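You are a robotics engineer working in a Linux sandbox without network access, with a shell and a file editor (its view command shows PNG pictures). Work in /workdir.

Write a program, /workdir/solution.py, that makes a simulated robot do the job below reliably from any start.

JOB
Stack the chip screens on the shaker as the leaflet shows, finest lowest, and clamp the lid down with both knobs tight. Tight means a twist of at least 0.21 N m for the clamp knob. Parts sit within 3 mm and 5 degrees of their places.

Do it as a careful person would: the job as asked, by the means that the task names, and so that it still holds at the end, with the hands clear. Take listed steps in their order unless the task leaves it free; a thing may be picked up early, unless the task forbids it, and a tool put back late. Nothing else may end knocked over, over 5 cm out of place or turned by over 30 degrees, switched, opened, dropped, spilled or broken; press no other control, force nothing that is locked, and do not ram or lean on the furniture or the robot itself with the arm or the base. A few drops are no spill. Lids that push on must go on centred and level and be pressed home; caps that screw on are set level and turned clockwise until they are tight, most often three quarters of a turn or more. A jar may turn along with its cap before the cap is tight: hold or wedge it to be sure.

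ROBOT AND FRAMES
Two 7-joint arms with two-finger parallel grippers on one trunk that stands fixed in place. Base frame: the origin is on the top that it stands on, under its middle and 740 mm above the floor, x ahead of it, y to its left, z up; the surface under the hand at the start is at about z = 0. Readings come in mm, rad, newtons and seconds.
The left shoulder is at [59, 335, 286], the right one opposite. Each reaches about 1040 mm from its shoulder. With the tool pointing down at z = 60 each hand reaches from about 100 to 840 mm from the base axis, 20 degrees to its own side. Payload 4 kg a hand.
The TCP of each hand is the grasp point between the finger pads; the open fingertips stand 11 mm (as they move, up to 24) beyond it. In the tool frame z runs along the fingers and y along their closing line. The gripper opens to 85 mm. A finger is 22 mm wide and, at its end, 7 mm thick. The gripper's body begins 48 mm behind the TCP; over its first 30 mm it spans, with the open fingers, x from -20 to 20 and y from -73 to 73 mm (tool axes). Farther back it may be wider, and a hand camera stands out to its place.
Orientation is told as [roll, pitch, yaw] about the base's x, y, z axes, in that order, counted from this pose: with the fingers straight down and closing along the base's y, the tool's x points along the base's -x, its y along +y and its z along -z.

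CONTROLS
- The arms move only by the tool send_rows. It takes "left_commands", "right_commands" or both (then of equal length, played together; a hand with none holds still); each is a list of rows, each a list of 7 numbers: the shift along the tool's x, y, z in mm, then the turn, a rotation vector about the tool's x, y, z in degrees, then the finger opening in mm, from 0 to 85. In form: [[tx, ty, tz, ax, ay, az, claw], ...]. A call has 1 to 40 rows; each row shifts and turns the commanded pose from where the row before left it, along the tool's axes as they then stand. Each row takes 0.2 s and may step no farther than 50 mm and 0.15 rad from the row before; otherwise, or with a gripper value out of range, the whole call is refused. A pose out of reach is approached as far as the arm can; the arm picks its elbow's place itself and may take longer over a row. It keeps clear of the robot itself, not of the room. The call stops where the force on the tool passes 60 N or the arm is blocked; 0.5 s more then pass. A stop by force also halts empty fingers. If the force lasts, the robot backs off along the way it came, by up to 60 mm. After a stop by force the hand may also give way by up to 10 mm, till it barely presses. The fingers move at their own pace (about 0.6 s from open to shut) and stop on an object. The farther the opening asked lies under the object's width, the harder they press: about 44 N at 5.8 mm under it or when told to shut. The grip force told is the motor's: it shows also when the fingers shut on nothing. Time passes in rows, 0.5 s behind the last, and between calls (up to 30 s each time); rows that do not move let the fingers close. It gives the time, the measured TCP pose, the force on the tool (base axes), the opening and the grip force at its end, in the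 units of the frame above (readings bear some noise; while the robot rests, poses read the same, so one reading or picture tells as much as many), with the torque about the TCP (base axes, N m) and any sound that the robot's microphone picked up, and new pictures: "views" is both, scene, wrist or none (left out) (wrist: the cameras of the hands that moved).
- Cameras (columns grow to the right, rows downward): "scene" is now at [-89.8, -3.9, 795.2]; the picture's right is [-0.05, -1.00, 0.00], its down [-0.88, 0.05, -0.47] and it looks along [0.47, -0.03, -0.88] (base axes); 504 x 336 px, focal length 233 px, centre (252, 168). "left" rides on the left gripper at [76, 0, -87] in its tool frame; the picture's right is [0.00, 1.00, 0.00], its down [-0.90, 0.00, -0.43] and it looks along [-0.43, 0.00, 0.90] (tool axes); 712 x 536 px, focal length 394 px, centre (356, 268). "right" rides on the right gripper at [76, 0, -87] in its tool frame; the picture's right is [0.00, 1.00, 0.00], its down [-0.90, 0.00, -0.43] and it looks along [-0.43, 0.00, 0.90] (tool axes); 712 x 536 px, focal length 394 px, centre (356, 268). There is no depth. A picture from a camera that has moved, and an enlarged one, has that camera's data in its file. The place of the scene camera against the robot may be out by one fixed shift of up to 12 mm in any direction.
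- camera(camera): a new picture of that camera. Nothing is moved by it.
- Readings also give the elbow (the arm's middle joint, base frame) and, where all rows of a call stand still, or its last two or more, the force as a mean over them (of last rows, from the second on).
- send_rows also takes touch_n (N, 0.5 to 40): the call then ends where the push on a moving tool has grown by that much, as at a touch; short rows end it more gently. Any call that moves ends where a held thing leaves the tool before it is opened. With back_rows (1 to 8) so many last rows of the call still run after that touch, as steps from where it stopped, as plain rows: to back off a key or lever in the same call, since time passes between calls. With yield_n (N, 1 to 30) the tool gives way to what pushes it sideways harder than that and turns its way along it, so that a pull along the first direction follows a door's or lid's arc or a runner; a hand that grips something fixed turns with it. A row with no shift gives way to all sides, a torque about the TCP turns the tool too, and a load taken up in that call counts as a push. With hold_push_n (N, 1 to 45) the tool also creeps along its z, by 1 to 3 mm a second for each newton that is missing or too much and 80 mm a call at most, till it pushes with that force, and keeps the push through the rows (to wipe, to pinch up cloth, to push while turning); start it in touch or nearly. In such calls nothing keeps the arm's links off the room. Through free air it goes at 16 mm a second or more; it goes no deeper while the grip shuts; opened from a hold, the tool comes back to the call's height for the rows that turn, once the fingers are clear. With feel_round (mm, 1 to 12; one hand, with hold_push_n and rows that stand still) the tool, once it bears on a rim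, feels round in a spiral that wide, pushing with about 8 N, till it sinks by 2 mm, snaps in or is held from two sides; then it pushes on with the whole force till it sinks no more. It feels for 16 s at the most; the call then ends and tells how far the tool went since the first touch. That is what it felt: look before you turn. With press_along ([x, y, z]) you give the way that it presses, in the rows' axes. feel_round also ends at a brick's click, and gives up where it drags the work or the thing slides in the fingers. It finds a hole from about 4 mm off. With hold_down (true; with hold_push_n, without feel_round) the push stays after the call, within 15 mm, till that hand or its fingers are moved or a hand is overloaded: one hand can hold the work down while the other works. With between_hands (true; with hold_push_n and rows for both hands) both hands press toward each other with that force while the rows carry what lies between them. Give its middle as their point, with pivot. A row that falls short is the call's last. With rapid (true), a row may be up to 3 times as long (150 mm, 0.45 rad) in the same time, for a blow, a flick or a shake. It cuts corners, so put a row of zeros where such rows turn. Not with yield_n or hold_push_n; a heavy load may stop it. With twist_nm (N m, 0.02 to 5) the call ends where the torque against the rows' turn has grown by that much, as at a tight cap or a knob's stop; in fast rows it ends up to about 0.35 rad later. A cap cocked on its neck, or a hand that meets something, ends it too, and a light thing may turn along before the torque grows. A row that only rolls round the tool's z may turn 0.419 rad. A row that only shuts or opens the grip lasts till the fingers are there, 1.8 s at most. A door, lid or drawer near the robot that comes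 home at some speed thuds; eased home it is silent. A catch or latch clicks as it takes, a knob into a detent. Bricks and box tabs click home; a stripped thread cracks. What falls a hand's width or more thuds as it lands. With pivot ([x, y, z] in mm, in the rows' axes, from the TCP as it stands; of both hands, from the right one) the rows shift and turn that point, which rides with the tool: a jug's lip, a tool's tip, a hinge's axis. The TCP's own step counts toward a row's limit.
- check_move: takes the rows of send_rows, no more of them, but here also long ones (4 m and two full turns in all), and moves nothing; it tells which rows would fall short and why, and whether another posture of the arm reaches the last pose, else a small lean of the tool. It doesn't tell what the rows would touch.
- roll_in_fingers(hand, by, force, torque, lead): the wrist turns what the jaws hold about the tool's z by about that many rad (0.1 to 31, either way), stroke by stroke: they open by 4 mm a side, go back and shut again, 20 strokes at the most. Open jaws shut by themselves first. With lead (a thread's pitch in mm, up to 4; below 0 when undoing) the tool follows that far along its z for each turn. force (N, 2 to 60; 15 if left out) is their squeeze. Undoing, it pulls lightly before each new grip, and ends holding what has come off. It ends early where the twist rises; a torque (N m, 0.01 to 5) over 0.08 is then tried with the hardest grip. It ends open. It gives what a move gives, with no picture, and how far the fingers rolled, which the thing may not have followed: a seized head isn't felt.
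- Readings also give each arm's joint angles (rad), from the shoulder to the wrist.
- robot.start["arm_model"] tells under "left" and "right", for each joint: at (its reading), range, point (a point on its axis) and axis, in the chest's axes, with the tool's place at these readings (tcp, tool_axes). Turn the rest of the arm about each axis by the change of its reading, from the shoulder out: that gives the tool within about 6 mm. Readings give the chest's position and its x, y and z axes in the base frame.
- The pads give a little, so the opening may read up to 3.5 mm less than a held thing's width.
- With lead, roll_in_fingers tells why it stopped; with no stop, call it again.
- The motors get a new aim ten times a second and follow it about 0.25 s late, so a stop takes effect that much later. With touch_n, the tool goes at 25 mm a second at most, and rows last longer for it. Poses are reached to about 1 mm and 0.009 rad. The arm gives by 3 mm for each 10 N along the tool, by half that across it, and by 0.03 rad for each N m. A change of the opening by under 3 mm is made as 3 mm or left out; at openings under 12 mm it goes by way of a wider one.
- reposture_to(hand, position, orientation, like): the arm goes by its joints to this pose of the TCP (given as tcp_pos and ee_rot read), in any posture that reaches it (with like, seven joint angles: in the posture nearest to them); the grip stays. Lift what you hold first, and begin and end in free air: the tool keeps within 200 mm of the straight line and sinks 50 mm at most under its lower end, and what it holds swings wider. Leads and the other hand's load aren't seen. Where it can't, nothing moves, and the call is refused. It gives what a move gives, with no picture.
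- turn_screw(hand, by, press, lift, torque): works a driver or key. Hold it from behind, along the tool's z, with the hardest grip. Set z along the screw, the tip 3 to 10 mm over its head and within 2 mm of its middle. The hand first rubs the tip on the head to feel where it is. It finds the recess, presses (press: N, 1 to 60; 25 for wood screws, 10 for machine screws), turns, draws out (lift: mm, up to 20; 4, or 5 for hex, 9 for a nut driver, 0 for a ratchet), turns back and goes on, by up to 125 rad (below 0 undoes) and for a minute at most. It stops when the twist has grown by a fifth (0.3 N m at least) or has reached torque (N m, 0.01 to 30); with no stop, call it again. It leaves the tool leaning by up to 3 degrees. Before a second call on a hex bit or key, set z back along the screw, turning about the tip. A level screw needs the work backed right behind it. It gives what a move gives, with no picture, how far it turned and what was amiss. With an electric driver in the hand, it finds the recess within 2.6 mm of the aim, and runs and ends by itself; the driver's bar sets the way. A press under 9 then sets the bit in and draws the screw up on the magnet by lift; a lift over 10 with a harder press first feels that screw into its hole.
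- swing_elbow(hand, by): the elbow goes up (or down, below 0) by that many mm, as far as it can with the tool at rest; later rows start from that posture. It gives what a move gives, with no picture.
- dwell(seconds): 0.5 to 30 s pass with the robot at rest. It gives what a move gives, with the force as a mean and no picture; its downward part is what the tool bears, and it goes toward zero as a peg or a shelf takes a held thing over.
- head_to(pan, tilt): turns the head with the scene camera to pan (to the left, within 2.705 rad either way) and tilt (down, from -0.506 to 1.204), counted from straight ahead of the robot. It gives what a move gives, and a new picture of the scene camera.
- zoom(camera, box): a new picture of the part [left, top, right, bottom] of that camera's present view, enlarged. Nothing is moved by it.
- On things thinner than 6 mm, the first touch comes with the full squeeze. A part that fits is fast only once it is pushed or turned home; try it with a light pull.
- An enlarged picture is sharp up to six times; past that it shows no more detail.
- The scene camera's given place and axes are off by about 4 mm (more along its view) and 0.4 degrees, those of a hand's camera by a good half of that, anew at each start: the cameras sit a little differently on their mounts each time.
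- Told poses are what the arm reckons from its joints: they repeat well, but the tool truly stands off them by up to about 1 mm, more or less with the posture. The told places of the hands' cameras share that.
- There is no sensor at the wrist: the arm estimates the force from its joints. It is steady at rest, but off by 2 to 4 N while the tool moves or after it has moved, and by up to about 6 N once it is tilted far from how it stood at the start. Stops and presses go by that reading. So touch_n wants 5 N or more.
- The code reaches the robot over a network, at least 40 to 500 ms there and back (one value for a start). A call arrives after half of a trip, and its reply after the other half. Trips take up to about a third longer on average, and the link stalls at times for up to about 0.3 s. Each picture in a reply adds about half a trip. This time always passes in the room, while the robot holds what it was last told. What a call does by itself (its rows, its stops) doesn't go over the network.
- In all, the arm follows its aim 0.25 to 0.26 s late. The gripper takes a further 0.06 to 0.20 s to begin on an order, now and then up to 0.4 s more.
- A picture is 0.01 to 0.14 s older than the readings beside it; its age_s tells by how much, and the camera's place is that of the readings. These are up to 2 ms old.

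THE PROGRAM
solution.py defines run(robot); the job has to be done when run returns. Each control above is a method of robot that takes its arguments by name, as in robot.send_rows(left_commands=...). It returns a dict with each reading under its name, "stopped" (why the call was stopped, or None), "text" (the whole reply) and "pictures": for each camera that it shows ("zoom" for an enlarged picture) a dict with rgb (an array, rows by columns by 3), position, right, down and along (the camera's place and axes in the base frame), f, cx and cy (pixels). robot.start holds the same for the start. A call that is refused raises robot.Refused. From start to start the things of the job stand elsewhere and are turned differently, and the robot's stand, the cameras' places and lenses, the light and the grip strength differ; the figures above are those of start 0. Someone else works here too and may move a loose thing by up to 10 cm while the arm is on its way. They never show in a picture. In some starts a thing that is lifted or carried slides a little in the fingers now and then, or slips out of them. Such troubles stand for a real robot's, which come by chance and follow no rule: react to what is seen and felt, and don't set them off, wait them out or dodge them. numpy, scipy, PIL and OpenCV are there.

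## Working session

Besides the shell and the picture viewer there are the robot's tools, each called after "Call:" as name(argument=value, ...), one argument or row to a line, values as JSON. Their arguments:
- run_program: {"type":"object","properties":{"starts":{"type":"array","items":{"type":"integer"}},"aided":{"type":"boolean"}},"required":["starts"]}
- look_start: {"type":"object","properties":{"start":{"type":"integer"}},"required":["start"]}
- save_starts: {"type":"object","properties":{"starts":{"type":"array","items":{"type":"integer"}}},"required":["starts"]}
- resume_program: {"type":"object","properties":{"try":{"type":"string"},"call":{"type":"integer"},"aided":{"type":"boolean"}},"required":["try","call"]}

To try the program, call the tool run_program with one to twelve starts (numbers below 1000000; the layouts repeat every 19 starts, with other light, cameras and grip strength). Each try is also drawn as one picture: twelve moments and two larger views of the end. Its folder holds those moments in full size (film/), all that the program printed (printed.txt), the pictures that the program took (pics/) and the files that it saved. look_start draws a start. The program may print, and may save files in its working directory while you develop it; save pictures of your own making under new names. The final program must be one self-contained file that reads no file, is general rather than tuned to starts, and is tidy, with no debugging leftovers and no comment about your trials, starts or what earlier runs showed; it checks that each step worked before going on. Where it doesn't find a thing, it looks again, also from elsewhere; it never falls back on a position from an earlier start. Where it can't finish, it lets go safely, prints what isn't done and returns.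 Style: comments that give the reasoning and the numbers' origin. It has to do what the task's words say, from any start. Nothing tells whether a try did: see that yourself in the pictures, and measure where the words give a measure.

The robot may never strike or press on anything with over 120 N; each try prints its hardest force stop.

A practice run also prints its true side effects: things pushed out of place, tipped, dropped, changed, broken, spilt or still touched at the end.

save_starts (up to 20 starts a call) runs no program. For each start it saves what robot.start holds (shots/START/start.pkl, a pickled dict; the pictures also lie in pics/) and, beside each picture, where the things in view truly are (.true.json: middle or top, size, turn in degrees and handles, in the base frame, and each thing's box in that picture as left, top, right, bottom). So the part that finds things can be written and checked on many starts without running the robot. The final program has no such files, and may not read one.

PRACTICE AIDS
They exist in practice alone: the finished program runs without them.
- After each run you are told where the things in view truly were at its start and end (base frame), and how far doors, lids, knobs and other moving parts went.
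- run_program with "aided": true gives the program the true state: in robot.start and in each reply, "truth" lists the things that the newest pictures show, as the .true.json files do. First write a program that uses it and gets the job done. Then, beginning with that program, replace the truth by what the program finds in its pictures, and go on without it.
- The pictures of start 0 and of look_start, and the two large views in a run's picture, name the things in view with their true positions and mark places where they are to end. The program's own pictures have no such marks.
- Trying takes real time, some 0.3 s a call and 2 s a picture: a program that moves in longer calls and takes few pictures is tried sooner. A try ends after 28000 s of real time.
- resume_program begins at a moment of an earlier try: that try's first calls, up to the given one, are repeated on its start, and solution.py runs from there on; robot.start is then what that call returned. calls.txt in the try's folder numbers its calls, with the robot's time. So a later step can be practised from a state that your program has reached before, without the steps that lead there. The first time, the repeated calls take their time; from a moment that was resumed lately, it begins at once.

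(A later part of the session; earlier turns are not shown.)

```bash
cd /workdir; cat src/1_geometry.py src/2_*.py
```

```text
"""Stack the chip screens on the shaker as the leaflet shows, and clamp the lid down.

The leaflet's order: catch pan; blue, green, yellow and red screen (finest first, size
labels to the front); lid; clamp bar; two washers; two knobs.

The hand cameras find every part by its colour and fit its outline.  The right hand,
whose camera is first calibrated on the shaker, does all the fitting together.  A part
that it cannot take in a useful grip is first put down on a free spot, by either hand.
Each part is measured on the table, in the fingers and in its place.

Units are mm, rad, N and s; a pose is a 4 x 4 matrix in the base frame.
"""
import copy
import functools
import itertools
import math
from dataclasses import dataclass, field

import cv2
import numpy as np
from scipy.optimize import least_squares
from scipy.spatial.distance import cdist
from scipy.spatial.transform import Rotation

QUARTER = math.pi / 2
TURN = 2 * math.pi


class Setback(Exception):
    """A step did not work; it may be tried again."""


class GiveUp(Exception):
    """The job cannot be finished."""


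# ---------------------------------------------------------------- poses

TOOL_DOWN = np.diag([-1.0, 1.0, -1.0])   # the tool's axes at roll = pitch = yaw = 0


def rotation(vector):
    return cv2.Rodrigues(np.array(vector, float))[0]


def rotation_vector(matrix):
    return cv2.Rodrigues(np.array(matrix[:3, :3]))[0][:, 0]


def pose(origin=(0, 0, 0), yaw=0.0, axes=None):
    out = np.eye(4)
    out[:3, :3] = rotation([0, 0, yaw]) if axes is None else axes
    out[:3, 3] = origin
    return out


def told_pose(origin, axes):
    """A pose from three axes as the robot tells them, rounded and so not quite square."""
    return pose(origin, axes=Rotation.from_matrix(np.transpose(axes)).as_matrix())


def tool_pose(origin, yaw, lean=0.0):
    """Fingers down and camera looking toward yaw; lean tips the tool about its closing line."""
    return pose(origin, axes=rotation([0, 0, yaw]) @ rotation([0, lean, 0]) @ TOOL_DOWN)


def inverse(frame):
    return pose(-frame[:3, :3].T @ frame[:3, 3], axes=frame[:3, :3].T)


def carried(frame, points):
    return np.asarray(points, float) @ frame[:3, :3].T + frame[:3, 3]


def shifted(frame, shift):
    return pose(frame[:3, 3] + shift, axes=frame[:3, :3])


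def raised(frame, by):
    return shifted(frame, (0, 0, by))


def at_height(frame, z):
    return raised(frame, z - frame[2, 3])


def heading(frame):
    """The yaw of a part or a tool, told by its y axis."""
    return math.atan2(-frame[0, 1], frame[1, 1])


def tilt(frame):
    return math.acos(np.clip(frame[2, 2], -1, 1))


def apart(a, b):
    """The distance of two poses, seen from above."""
    return math.dist(a[:2, 3], b[:2, 3])


def mismatch(a, b):
    """The distance and the angle between two poses."""
    return math.dist(a[:3, 3], b[:3, 3]), np.linalg.norm(rotation_vector(inverse(a) @ b))


def alike(a, b, distance, angle):
    return np.all(np.less(mismatch(a, b), (distance, angle)))


def in_steps(path, pace, turn_pace=0.14):
    """The poses after a path's first, filled in so that no step is longer than the paces."""
    poses = []
    for start, end in zip(path, path[1:]):
        shift, turn = end[:3, 3] - start[:3, 3], rotation_vector(inverse(start) @ end)
        count = math.ceil(max(np.linalg.norm(shift) / pace, np.linalg.norm(turn) / turn_pace))
        poses += [pose(start[:3, 3] + shift * k / count, axes=start[:3, :3] @ rotation(turn * k / count))
                  for k in range(1, count + 1)]
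    return poses or [path[-1]]


def wrapped(angle, period=TURN):
    return (angle + period / 2) % period - period / 2


def ramp(value, zero, one):
    return np.clip((value - zero) / (one - zero), 0, 1)


def circle(radius, z, count=48):
    angle = np.arange(count) * TURN / count
    return np.stack([radius * np.cos(angle), radius * np.sin(angle), np.full(count, z)], 1)


def block(xs, ys, zs):
    return np.array(list(itertools.product(xs, ys, zs)), float)


def rounded(half_x, half_y, corner, z):
    """A rectangle with rounded corners."""
    arc = circle(corner, z, 24)[:7] + (half_x - corner, half_y - corner, 0)
    return np.vstack([arc * (x, y, 1) for x in (-1, 1) for y in (-1, 1)])


def hexagon(flats, corner, z):
    """A hexagon with rounded corners and two flats square to y."""
    middle = np.repeat(np.arange(6), 5) * TURN / 6
    normal = middle + np.tile(np.linspace(-1, 1, 5), 6) * TURN / 12
    reach = (flats / 2 - corner) / math.cos(TURN / 12)
    return np.stack([reach * np.cos(middle) + corner * np.cos(normal),
                     reach * np.sin(middle) + corner * np.sin(normal), np.full(30, z)], 1)


# ---------------------------------------------------------------- the parts
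# Sizes are measured from calibrated close-ups.  A part's frame lies in the middle of its
# underside with z up; a screen's label faces its -x, and the bar lies along its y.

@dataclass(frozen=True)
class Grasp:
    width: float          # of what comes between the pads
    height: float         # of the TCP over the part's underside; the tips are 24 mm lower
    yaws: tuple           # of the tool, in degrees
    offsets: tuple = (0,)  # of the TCP from the part's middle, along the closing line
    slides: tuple = (0,)   # across the closing line; these serve only in tight corners

    @property
    def opening(self):
        """For the approach: 10 mm to spare on either side."""
        return self.width + 20


@dataclass(frozen=True, eq=False)
class Kind:
    name: str
    colour: str
    radius: float         # of the footprint
    height: float
    outline: np.ndarray   # points whose convex hull is the silhouette
    solids: tuple         # lower and upper corners, as (radius, z) or as (x, y, z)
    grasp: Grasp = None
    count: int = 1
    round: bool = True
    labelled: bool = False
    holes: tuple = ()     # outlines of holes in its top


ROD_Y, ROD_TOP = 82.0, 244.0
PITCH = 1.25              # of the M8 rods
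SKIRT = 8.0               # pan, screens and lid nest this deep in the rim below
ANY_YAW = tuple(range(0, 360, 15))


def tray(height):
    return np.vstack([circle(56, 0, 72), circle(60, SKIRT, 72), circle(60, height, 72)])


# At 120 mm the pan and the screens are too wide for the jaws, so they go by their wall.
TRAY_SOLIDS = (((56, 0), (60, 36)), ((0, 0), (60, 9)))
BY_WALL = Grasp(4, 40, ANY_YAW, (-58.2, 58.2))
PAN = Kind("catch pan", "grey", 60, 36, tray(36), TRAY_SOLIDS, BY_WALL)
SCREENS = [Kind(colour + " screen", colour, 60, 36, tray(36), TRAY_SOLIDS, BY_WALL, labelled=True)
           for colour in ("blue", "green", "yellow", "red")]
LID = Kind("lid", "black", 60, 30, tray(30), (((0, 0), (60, 30)),), Grasp(26, 38, ANY_YAW))
BAR = Kind("clamp bar", "metal", 99, 12, block((-13, 13), np.linspace(-98, 98, 15), (0, 12)),
           (((-13, -98, 0), (13, 98, 12)),), Grasp(26, 26, (90, 270), slides=(0, -55, 55)), round=False,
           holes=tuple(circle(4.8, 12) + (0, y, 0) for y in (-ROD_Y, ROD_Y)))
WASHER = Kind("washer", "orange", 12, 6, np.vstack([circle(12, 0.2), circle(12, 5.9)]),
              (((0, 0), (12, 6)),), Grasp(24, 24.8, ANY_YAW), count=2)
KNOB = Kind("knob", "black", 17, 20,
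            np.vstack([circle(11, 0, 24), hexagon(31.2, 7, 7), hexagon(31.2, 7, 18.5), hexagon(29, 6, 20)]),
            (((0, 0), (18, 20)),), Grasp(33, 32, tuple(range(0, 360, 60))), count=2, round=False)
KINDS = [PAN, *SCREENS, LID, BAR, WASHER, KNOB]

# The shaker's frame lies on the table under the seat ring; its label faces -x.
DECK = 40.0               # the top of its base
SEAT_RING = np.vstack([circle(64, DECK, 72), circle(64, DECK + 8, 72)])
BOLTS = [np.vstack([circle(4.8, DECK + 2, 18), circle(4.8, DECK + 4, 18)]) + (x, y, 0)
         for x in (-60, 60) for y in (-90, 90)]
ROD_TIPS = [circle(4, ROD_TOP - 1, 24) + (0, y, 0) for y in (-ROD_Y, ROD_Y)]
SHAKER = Kind("shaker", "teal", 130, DECK,
              np.vstack([rounded(75, 105, 8, 8), rounded(75, 105, 8, 32), rounded(70, 100, 5, DECK)]),
              (((-75, -105, 0), (75, 105, DECK + 4)), ((0, 0), (64, DECK + 8)),
               *(((-4, y - 4, 0), (4, y + 4, ROD_TOP)) for y in (-ROD_Y, ROD_Y))), round=False)

# The leaflet leans back on an easel; its frame lies in the middle of the sheet's foot.
# Its solids are 6 mm too large all round, since its pose is known less well.
SHEET_RUN, SHEET_HEIGHT, SHEET_HALF, EASEL_DEPTH = 146.0, 265.0, 210.0, 193.0
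LEAFLET = Kind("leaflet", "paper", SHEET_HALF, SHEET_HEIGHT,
               np.vstack([block([0], (-SHEET_HALF, SHEET_HALF), [0]),
                          block([SHEET_RUN], (-SHEET_HALF, SHEET_HALF), [SHEET_HEIGHT])]),
               tuple(((SHEET_RUN * k / 24 - 4, -SHEET_HALF - 6, 0),
                      (EASEL_DEPTH, SHEET_HALF + 6, SHEET_HEIGHT * (k + 1) / 24 + 6)) for k in range(24)),
               round=False)

# The places in the leaflet's order, as kind, y and z in the shaker's frame.  Each tray
# raises the stack by its height less the skirt; the bar lies on the lid's boss.
LID_Z = DECK + 5 * (PAN.height - SKIRT)
BAR_Z = LID_Z + LID.height
WASHER_Z = BAR_Z + BAR.height
KNOB_Z = WASHER_Z + WASHER.height
PLACES = ([(kind, 0, DECK + k * (PAN.height - SKIRT)) for k, kind in enumerate([PAN, *SCREENS, LID])]
          + [(BAR, 0, BAR_Z)] + [(WASHER, y, WASHER_Z) for y in (-ROD_Y, ROD_Y)]
          + [(KNOB, y, KNOB_Z) for y in (-ROD_Y, ROD_Y)])


# ---------------------------------------------------------------- the robot's bulk
# Spheres are rows of x, y, z and radius.

CAMERA = np.array([76.0, 0.0, -87.0])   # in the tool's frame
WRIST = 310.0                           # from the TCP back to the wrist's pivot


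def fingertip(opening):
    """How far the tips stand beyond the TCP: they swing on 57 mm links, 11 (open) to 24."""
    return math.sqrt(57.0 ** 2 - (opening / 2 - 5) ** 2) - 32.7


def gripper_spheres(opening):
    """The fingers with their links, and the housing, in the tool's frame."""
    gap, tip = opening / 2, fingertip(opening)
    knuckle = np.array([gap + 19, tip - 52])
    link = np.array([55 + opening / 12, -63 - opening * 0.28])
    side = [(x, gap + 4, tip - 4, 4) for x in (-7, 0, 7)] + [(0, 22, -70, 24)]
    for x in (-6, 6):
        side += [(x, gap + 7, tip - back, 7) for back in (13, 24, 35)]
        side += [(x, *(knuckle + share * (link - knuckle)), 14) for share in (0, 0.5, 1)]
        side += [(x, gap / 2 + 8, tip / 2 - 58, 14)]
    return np.vstack([side, np.multiply(side, (1, -1, 1, 1))])


WRIST_SPHERES = np.array(
    [(-42, 0, -100, 22), (0, 0, -WRIST, 55)] + [(0, 0, -z, 41) for z in range(110, 290, 35)]
    + [(82, 0, -102, 26), (55, 0, -112, 12)]                 # the camera and its strut
    + [(55, y, -152, 24) for y in (-28, 0, 28)], float)      # the module behind it

# The trunk's foot, plate and pole, and the columns under the shoulders, in the base frame.
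STAND_SOLIDS = (((0, 0), (52, 130)), ((-80, -45, 80), (62, 45, 125)), ((0, 0), (32, 900)))
COLUMN_SOLIDS = (((0, 0), (50, 345)),)


def placed_spheres(frame, spheres):
    return np.column_stack([carried(frame, spheres[:, :3]), spheres[:, 3]])


# ---------------------------------------------------------------- pictures

CELL = 2.0                                    # of the maps seen from above
MAP_ORIGIN, MAP_SHAPE = (-100.0, -950.0), (450, 900)   # rows run along x, columns along y
MAP_TO_BASE = np.array([[0, CELL, MAP_ORIGIN[0]], [CELL, 0, MAP_ORIGIN[1]], [0, 0, 1]])


def table_tint(chroma, lightness, guess):
    """The table's chroma and lightness in a picture: the mode near a guess, or the commonest."""
    lit = lightness > math.log(60)
    chroma, lightness = chroma[lit], lightness[lit]
    if guess is None:
        counts, cools, greens = np.histogram2d(*chroma.T, bins=(40, 20),
                                               range=((-0.75, 0.05), (-0.2, 0.2)))
        counts = cv2.GaussianBlur(counts, (0, 0), 1)
        # The leaflet and the wall may fill as much of the picture, but both are cooler.
        peaks = np.argwhere((counts == cv2.dilate(counts, np.ones((5, 5))))
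                            & (counts > 0.4 * counts.max()))
        guess = np.array([cools[peaks[0, 0]], greens[peaks[0, 1]]]) + 0.01
    tint = guess
    for width in (0.07, 0.06, 0.05, 0.04, 0.04):
        near = np.linalg.norm(chroma - tint, axis=1) < width
        if near.sum() < 100:
            return guess, float(np.percentile(lightness, 75)) if len(lightness) else 5.0
        tint = np.median(chroma[near], 0)
    return tint, float(np.percentile(lightness[near], 60))


@dataclass
class Lens:
    """How a hand's camera differs from what the robot tells of it."""
    mount: np.ndarray = field(default_factory=pose)   # in the told camera's frame
    zoom: float = 1.0                                 # true over told focal length
    doubt: float = 3.0                                # how far its place may be out, mm
    tint: np.ndarray = None                           # of the table in its last picture


class Picture:
    """A hand camera's picture, with its colours told apart relative to the table's.

    Ratios of the channels, as differences of logarithms, stay the same in shadow, and
    taking the table's away removes the camera's colour cast and exposure.
    """

    def __init__(self, data, lens):
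        self.told = told_pose(data["position"], [data["right"], data["down"], data["along"]])
        self.told_focal = data["f"]
        self.use(lens)
        self.centre = np.array([data["cx"], data["cy"]]) - 0.5   # pixel middles are whole
        self.rgb = cv2.GaussianBlur(np.asarray(data["rgb"], np.float32), (0, 0), 0.8)
        red, green, blue = cv2.split(np.log(self.rgb + 4))
        chroma = np.dstack([blue - red, green - (red + blue) / 2])
        lightness = (red + green + blue) / 3
        self.tint, level = table_tint(chroma[::4, ::4], lightness[::4, ::4], lens.tint)
        self.cool, self.green = cv2.split((chroma - self.tint).astype(np.float32))
        self.light = lightness - np.float32(level)
        self.clear = np.ones(self.light.shape, np.float32)   # 0 where the robot is in the way
        self.classes = {}

    def use(self, lens):
        self.frame, self.focal, self.doubt = self.told @ lens.mount, self.told_focal * lens.zoom, lens.doubt

    def colour(self, name):
        """How well each pixel fits a colour, 0 to 1."""
        if name not in self.classes:
            self.classes[name] = self._classify(name).astype(np.float32)
        return self.classes[name]

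    def _classify(self, name):
        cool, green, light = self.cool, self.green, self.light
        if name == "table":
            return ramp(np.hypot(cool, green), 0.085, 0.055) * ramp(light, -1.2, -0.9)
        if name == "bare":
            return 1 - self.colour("teal")
        # Grey things are 0.2 cooler and 0.04 less green than the beige table.
        hues = {"red": (208, 24, 0.6), "orange": (176, 18, 0.6), "yellow": (157, 17, 0.6),
< truncated lines 360-477 >
...carried(inverse(where), self.spots)[:, 2] / kind.height, 0.8, 0.3)

    def equations(self, about):
        """A row for each edge found: how it moves along its normal with a small shift and turn
        of the part about a frame (6 numbers), its offset, its blur and the window's width."""
        outward = np.sum(self.normals * (self.pixels - self.picture.centre), 1)
        pull = np.column_stack([self.normals * self.picture.focal, -outward]) / self.depth[:, None]
        pull = pull @ self.picture.frame[:3, :3].T @ about[:3, :3]
        turning = np.cross(carried(inverse(about), self.spots), pull)
        return np.column_stack([pull, turning, self.offsets, self.blur, np.full(len(pull), self.window)])[self.found]


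@dataclass
class Fit:
    pose: np.ndarray
    support: float      # the share of the outline in clear view that has an edge right on it
    in_view: float      # the share of the outline that is in clear view
    on_table: float     # the share of that with bare table just outside
    error: float        # of the edges, mm
    scale: float        # pixels to the mm

    @property
    def merit(self):
        return self.support - self.error / 3


def fit_outline(pictures, kind, start, freedom, about=None, reach=10.0):
    """Move a pose until the part's silhouette lies on the pictures' edges.

    freedom: how far the pose may be off along and about the axes of the frame `about`
    (the part's own if None).  reach: how far off the outline may lie at first, mm.
    Of several pictures the second best judges the result: one may be hidden, or agree by chance.
    """
    about = start if about is None else about
    freedom, change, now = np.array(freedom, float), np.zeros(6), start
    for share in (1, 0.8, 0.6, 0.4, 0.25, 0.15, 0, 0):
        rows = np.vstack([Edges(picture, kind, now, share * reach).equations(about @ pose(change[:3]))
                          for picture in pictures])
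        if len(rows) < 8:
            break
        slopes, (offsets, blur, window), step = rows[:, :6] * freedom, rows[:, 6:].T, np.zeros(6)
        for tolerance in np.outer((1, 0.5, 0.25, 0.2), window):
            # Neighbouring edges err alike, so some 10 of them count as one of 0.3 pixels.
            weighted = slopes.T / (blur * (1 + ((offsets - slopes @ step) / tolerance) ** 2)) ** 2
            step = np.linalg.solve(weighted @ slopes + np.eye(6),
                                   weighted @ offsets - change / np.maximum(freedom, 1e-9))
        change = change + step * freedom
        now = about @ pose(change[:3], axes=rotation(change[3:])) @ inverse(about) @ start
    fits = [judge(picture, kind, now) for picture in pictures]
    return sorted(fits, key=lambda fit: fit.support * min(fit.in_view, 0.6))[-2:][0]


def best_fit(pictures, kind, start, freedom, about=None, reach=10.0):
    """As fit_outline, but a knob's six corners are tried in three positions."""
    return max((fit_outline(pictures, kind, start @ pose(yaw=turn), freedom, about, reach)
                for turn in ((-0.35, 0, 0.35) if kind is KNOB else (0,))), key=lambda fit: fit.merit)


def judge(picture, kind, where):
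    edges = Edges(picture, kind, where, 3.0)
    misfit = np.abs(edges.offsets) / edges.blur
    close = edges.found & edges.clear & (misfit < max(1.2, 0.7 * edges.scale))
    beside = edges.pixels + edges.normals * (4 + edges.scale)
    outside = picture.at(picture.colour("table"), beside[None])[0][edges.clear & edges.outer]
    error = math.sqrt(np.mean(misfit[close] ** 2)) / edges.scale if close.any() else 9.0
    return Fit(where, close.sum() / max(edges.clear.sum(), 1), edges.clear.mean(),
               outside.sum() / max(len(outside), 1), error, edges.scale)


def fit_lying(picture, kind, start, reach=8.0):
    """Fit a thing that lies flat: its place and, if its outline shows that, its yaw."""
    # It may also seem to lie a little nearer or farther, by the camera's own error.
    freedom = (30, 30, picture.doubt, 0, 0, 0 if kind.round else 0.4)
    fit = best_fit([picture], kind, pose(start[:3, 3], heading(start)), freedom, reach=reach)
    # Slide it along the line of sight back to its floor.
    sight = carried(fit.pose, (0, 0, kind.height)) - picture.frame[:3, 3]
    fit.pose = shifted(fit.pose, sight * (start[2, 3] - fit.pose[2, 3]) / min(sight[2], -50))
    return fit


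# ---------------------------------------------------------------- finding things

def stencils(kind, yaw):
    """Weights, seen from above, for where a thing's colour should be and where it should not."""
    half = int((kind.radius + 40) / CELL)
    rows, columns = np.mgrid[-half:half + 1, -half:half + 1] * CELL
    x = rows * math.cos(yaw) + columns * math.sin(yaw)
    y = np.abs(columns * math.cos(yaw) - rows * math.sin(yaw))
    if kind is LEAFLET:
        inside = (x > 3) & (x < 30) & (y < SHEET_HALF - 4)
        outside = ((x > -18) & (x < -3) & (y < SHEET_HALF)
                   | (x > 0) & (x < 30) & (y > SHEET_HALF + 10) & (y < SHEET_HALF + 40))
    elif kind in (BAR, SHAKER):
        beyond = np.maximum(np.abs(x) - kind.outline[:, 0].max(), y - kind.outline[:, 1].max())
        inside, outside = (beyond < -3) & (beyond > -20), (beyond > 6) & (beyond < 16)
    else:
        beyond = np.hypot(x, y) - kind.radius
        depth = 5 if kind.labelled else 7 if kind is WASHER else kind.radius
        inside, outside = (beyond < -0.5) & (beyond > -depth), (beyond > 3) & (beyond < 9)
    return [(part / part.sum()).astype(np.float32) for part in (inside, outside)]


def rough_poses(picture, kind, floor, least):
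    """Level poses at this height where a thing's stencil scores at least so much, of 1."""
    signed = (picture.colour(kind.colour) - 0.5) * picture.clear
    top = picture.from_above(signed, floor + (0 if kind is LEAFLET else kind.outline[:, 2].max()))
    # Just outside a thing, either the plane of its top or that of its foot shows the ground.
    around = np.minimum(top, picture.from_above(signed, floor))
    occupied = np.argwhere(top > 0.2)
    if len(occupied) < 10:
        return
    low = np.maximum(occupied.min(0) - 30, 0)
    window = tuple(slice(a, b) for a, b in zip(low, occupied.max(0) + 30))
    yaws = {BAR: range(-90, 90, 10), SHAKER: range(-45, 46, 9), LEAFLET: range(-12, 13, 3)}
    yaws = np.radians(yaws.get(kind, [0]))
    scores = np.array([sum(sign * cv2.filter2D(image[window], -1, weights, borderType=cv2.BORDER_CONSTANT)
                           for sign, image, weights in zip((1, -1), (top, around), stencils(kind, yaw)))
                       for yaw in yaws])
    best = scores.max(0)
    for _ in range(kind.count + 3):
        row, column = np.unravel_index(best.argmax(), best.shape)
        if best[row, column] < least:
            return
        cv2.circle(best, (int(column), int(row)), int(min(kind.radius, 60) / CELL), -1, -1)
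        place = MAP_ORIGIN + CELL * (low + (row, column))
        yield pose((*place, floor), yaws[scores[:, row, column].argmax()])


def detect(picture, kind):
    """All things of a kind that lie flat on the table, best first."""
    fits = []
    for guess in rough_poses(picture, kind, 0, 0.38):
        fit = fit_lying(picture, kind, guess)
        if believable(picture, kind, fit) and all(apart(fit.pose, other.pose) > 15 for other in fits):
            fits.append(fit)
    return sorted(fits, key=lambda fit: -fit.support * fit.in_view)


def attitudes(kind):
    """Turns of a fallen part: none, or leaning on something; a small one may also tip over."""
    tilts = {0.25: 4, **({QUARTER: 12} if kind.count > 1 else {}), **({math.pi: 1} if kind is KNOB else {})}
    return [np.eye(3)] + [rotation(axis) for angle, count in tilts.items() for axis in circle(angle, 0, count)]


def fit_fallen(pictures, kind, guesses, possible):
    """The pose of a part that may lie on anything and any way up, or None."""
    def agreement(guess):
        inside = carried(guess, kind.outline * (0.95, 0.95, 1))
        return sum(picture.on(picture.colour(kind.colour), inside).mean() for picture in pictures)

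    chosen, fits, middle = [], [], pose((0, 0, kind.height / 2))
    for guess in sorted(filter(possible, guesses), key=agreement, reverse=True):
        if len(chosen) < 4 and all(mismatch(guess, other)[0] > 15 for other in chosen):
            chosen.append(guess)
    for guess, axes in itertools.product(chosen, attitudes(kind)):
        start = guess @ middle @ pose(axes=axes) @ inverse(middle)
        freedom = (20, 20, 20, 0.25, 0.25, 0 if kind.round else 0.25)
        fit = best_fit(pictures, kind, start, freedom, start @ middle, 12)
        if fit.support > 0.6 and fit.in_view > 0.45 and possible(fit.pose):
            fits.append(fit)
    # Other things being equal, it is more likely to stand upright.
    return max(fits, key=lambda fit: fit.merit - 0.05 * min(tilt(fit.pose), 1)).pose if fits else None


def believable(picture, kind, fit):
    if kind is LEAFLET:
        return fit.support > 0.4 and fit.in_view > 0.25 and fit.on_table > 0.25
    # A bit of a larger thing's edge can pass for a small one, but not with table all round.
    support, in_view, on_table = (0.7, 0.8, 0.55) if kind.count > 1 else (0.6, 0.55, 0.35)
    if fit.support < support or fit.in_view < in_view or fit.on_table < on_table:
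        return False
    if kind in (PAN, LID):
        # Both are colourless and of a size, but the lid is far darker.
        inside = carried(fit.pose, np.vstack([circle(25, 15), circle(40, 15)]))
        light = picture.on(picture.light, inside)[picture.on(picture.clear, inside) > 0.99]
        return len(light) > 10 and (np.median(light) < -0.85) == (kind is LID)
    return True


def mesh_turn(picture, where):
    """By how much a screen's wires are turned against its pose (+-45 degrees), or None."""
    grid = np.mgrid[-46:46:0.4, -46:46:0.4].transpose(1, 2, 0)
    spots = np.dstack([grid, np.full(grid.shape[:2], 7.0)])
    eye = carried(inverse(where), picture.frame[:3, 3])
    at_rim = spots + (eye - spots) * (36 - 7) / (eye[2] - 7)
    pixels = picture.project(carried(where, spots))[0]
    usable = ((np.linalg.norm(grid, axis=2) < 45) & (np.linalg.norm(at_rim[..., :2], axis=2) < 54)
              & (picture.at(picture.clear, pixels) > 0.99))
    usable = cv2.erode(usable.astype(np.uint8), np.ones((7, 7))) > 0
    if usable.mean() < 0.1:
        return None
    image = picture.at(picture.light, pixels)
    image = (image - cv2.GaussianBlur(image, (0, 0), 8)) * cv2.GaussianBlur(usable * 1.0, (0, 0), 2) * usable
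    # The wires make a cross in the spectrum; fourfold angles bring its four arms together.
    power = np.abs(np.fft.fft2(image, (512, 512))) ** 2
    along, across = np.meshgrid(*[np.fft.fftfreq(512, 0.4)] * 2, indexing="ij")
    band = (np.hypot(along, across) > 1 / 22) & (np.hypot(along, across) < 1 / 3)
    weight = power[band] ** 2
    mean = np.sum(weight * np.exp(4j * np.arctan2(across, along)[band])) / weight.sum()
    return np.angle(mean) / 4 if abs(mean) > 0.6 else None


def shows_label(side, camera, focal):
    """Whether a label on a pose's -x would show from there: not edge on, and 6 pixels high."""
    sight = carried(inverse(side), camera) - (-60, 0, 22)
    return 15 * focal * -sight[0] / (sight @ sight) >= 6 and -sight[0] > 0.25 * np.linalg.norm(sight)


def label_signs(picture, kind, where):
    """For each quarter turn from the pose's -x: the label is there (1), is not (-1), unseen (0)."""
    angle, z = (a.ravel() for a in np.meshgrid(np.linspace(-0.24, 0.24, 15), np.linspace(18, 26, 5)))
    patch = np.stack([-60 * np.cos(angle), 60 * np.sin(angle), z], 1)
    signs = []
    for quarter in range(4):
        side = where @ pose(yaw=quarter * QUARTER)
        spots = carried(side, patch)
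        if (not shows_label(side, picture.frame[:3, 3], picture.focal)
                or picture.on(picture.clear, spots).mean() < 0.8):
            signs.append(0)
            continue
        # Whatever hides the wall also hides the band under the label's place.
        below = carried(side, patch * (1, 1, 0) + (0, 0, 10.5))
        plain, band = (picture.on(picture.colour(kind.colour), p).mean() for p in (spots, below))
        signs.append(-1 if plain > 0.85 else 1 if plain < 0.35 and band > 0.4 else 0)
    return np.array(signs)


# ---------------------------------------------------------------- calibration

def calibrate(pictures, shaker):
    """Fit a camera's lens and the shaker's pose to pictures of it from several sides.

    Gives the lens, the shaker's pose and the edges' median misfit in pixels.
    """
    # What each unknown may be off by: the mount's shift and turn, the focal length, and
    # the shaker's x, y and yaw.
    spread = np.array([3, 3, 3, 0.006, 0.006, 0.006, 0.012, 10, 10, 0.05])

    def apply(unknowns):
        change = unknowns * spread
        lens = Lens(pose(change[:3], axes=rotation(change[3:6])), 1 + change[6], doubt=0.5)
        for picture in pictures:
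            picture.use(lens)
        return lens, shaker @ pose((*change[7:9], 0), change[9])

    def misfits(unknowns, sightings):
        frame = apply(unknowns)[1]
        return np.concatenate([np.sum((picture.project(carried(frame, spots))[0] - edges) * normals, 1)
                               for picture, spots, edges, normals in sightings])

    # The large seat ring first; once it fits, the bolts and the rods' tips are near enough.
    ring, bolts = [(SEAT_RING, "black")], [(bolt, "bare") for bolt in BOLTS]
    unknowns = np.zeros(len(spread))
    for reach, marks, tips in [(10, ring, False), (6, ring, False), (3, ring + bolts, False),
                               (2, ring + bolts, True), (1, ring + bolts, True), (0.5, ring + bolts, True)]:
        frame, sightings = apply(unknowns)[1], []
        for picture in pictures:
            # Only from right above does a rod's tip show as a plain disc.
            above = [(tip, "bare") for tip in ROD_TIPS
                     if tips and apart(picture.frame, frame @ pose(tip.mean(0))) < 8]
            for outline, colour in marks + above:
                spots, pixels, normals = silhouette(picture, carried(frame, outline))
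                window = max(2.5, round(reach * picture.focal / picture.project(spots)[1].mean()))
                offsets, found, _ = find_edges(picture, colour, pixels, normals, window)
                if found.mean() > (0.3 if outline is SEAT_RING else 0.8):
                    sightings.append((picture, carried(inverse(frame), spots)[found],
                                      (pixels + normals * offsets[:, None])[found], normals[found]))
        if len(sightings) < len(pictures):
            raise Setback("the shaker's seat ring does not show")
        unknowns = least_squares(lambda guess: np.append(np.arcsinh(misfits(guess, sightings) * 2) / 2, guess),
                                 unknowns).x
    misfit = np.median(np.abs(misfits(unknowns, sightings)))
    return *apply(unknowns), misfit
```

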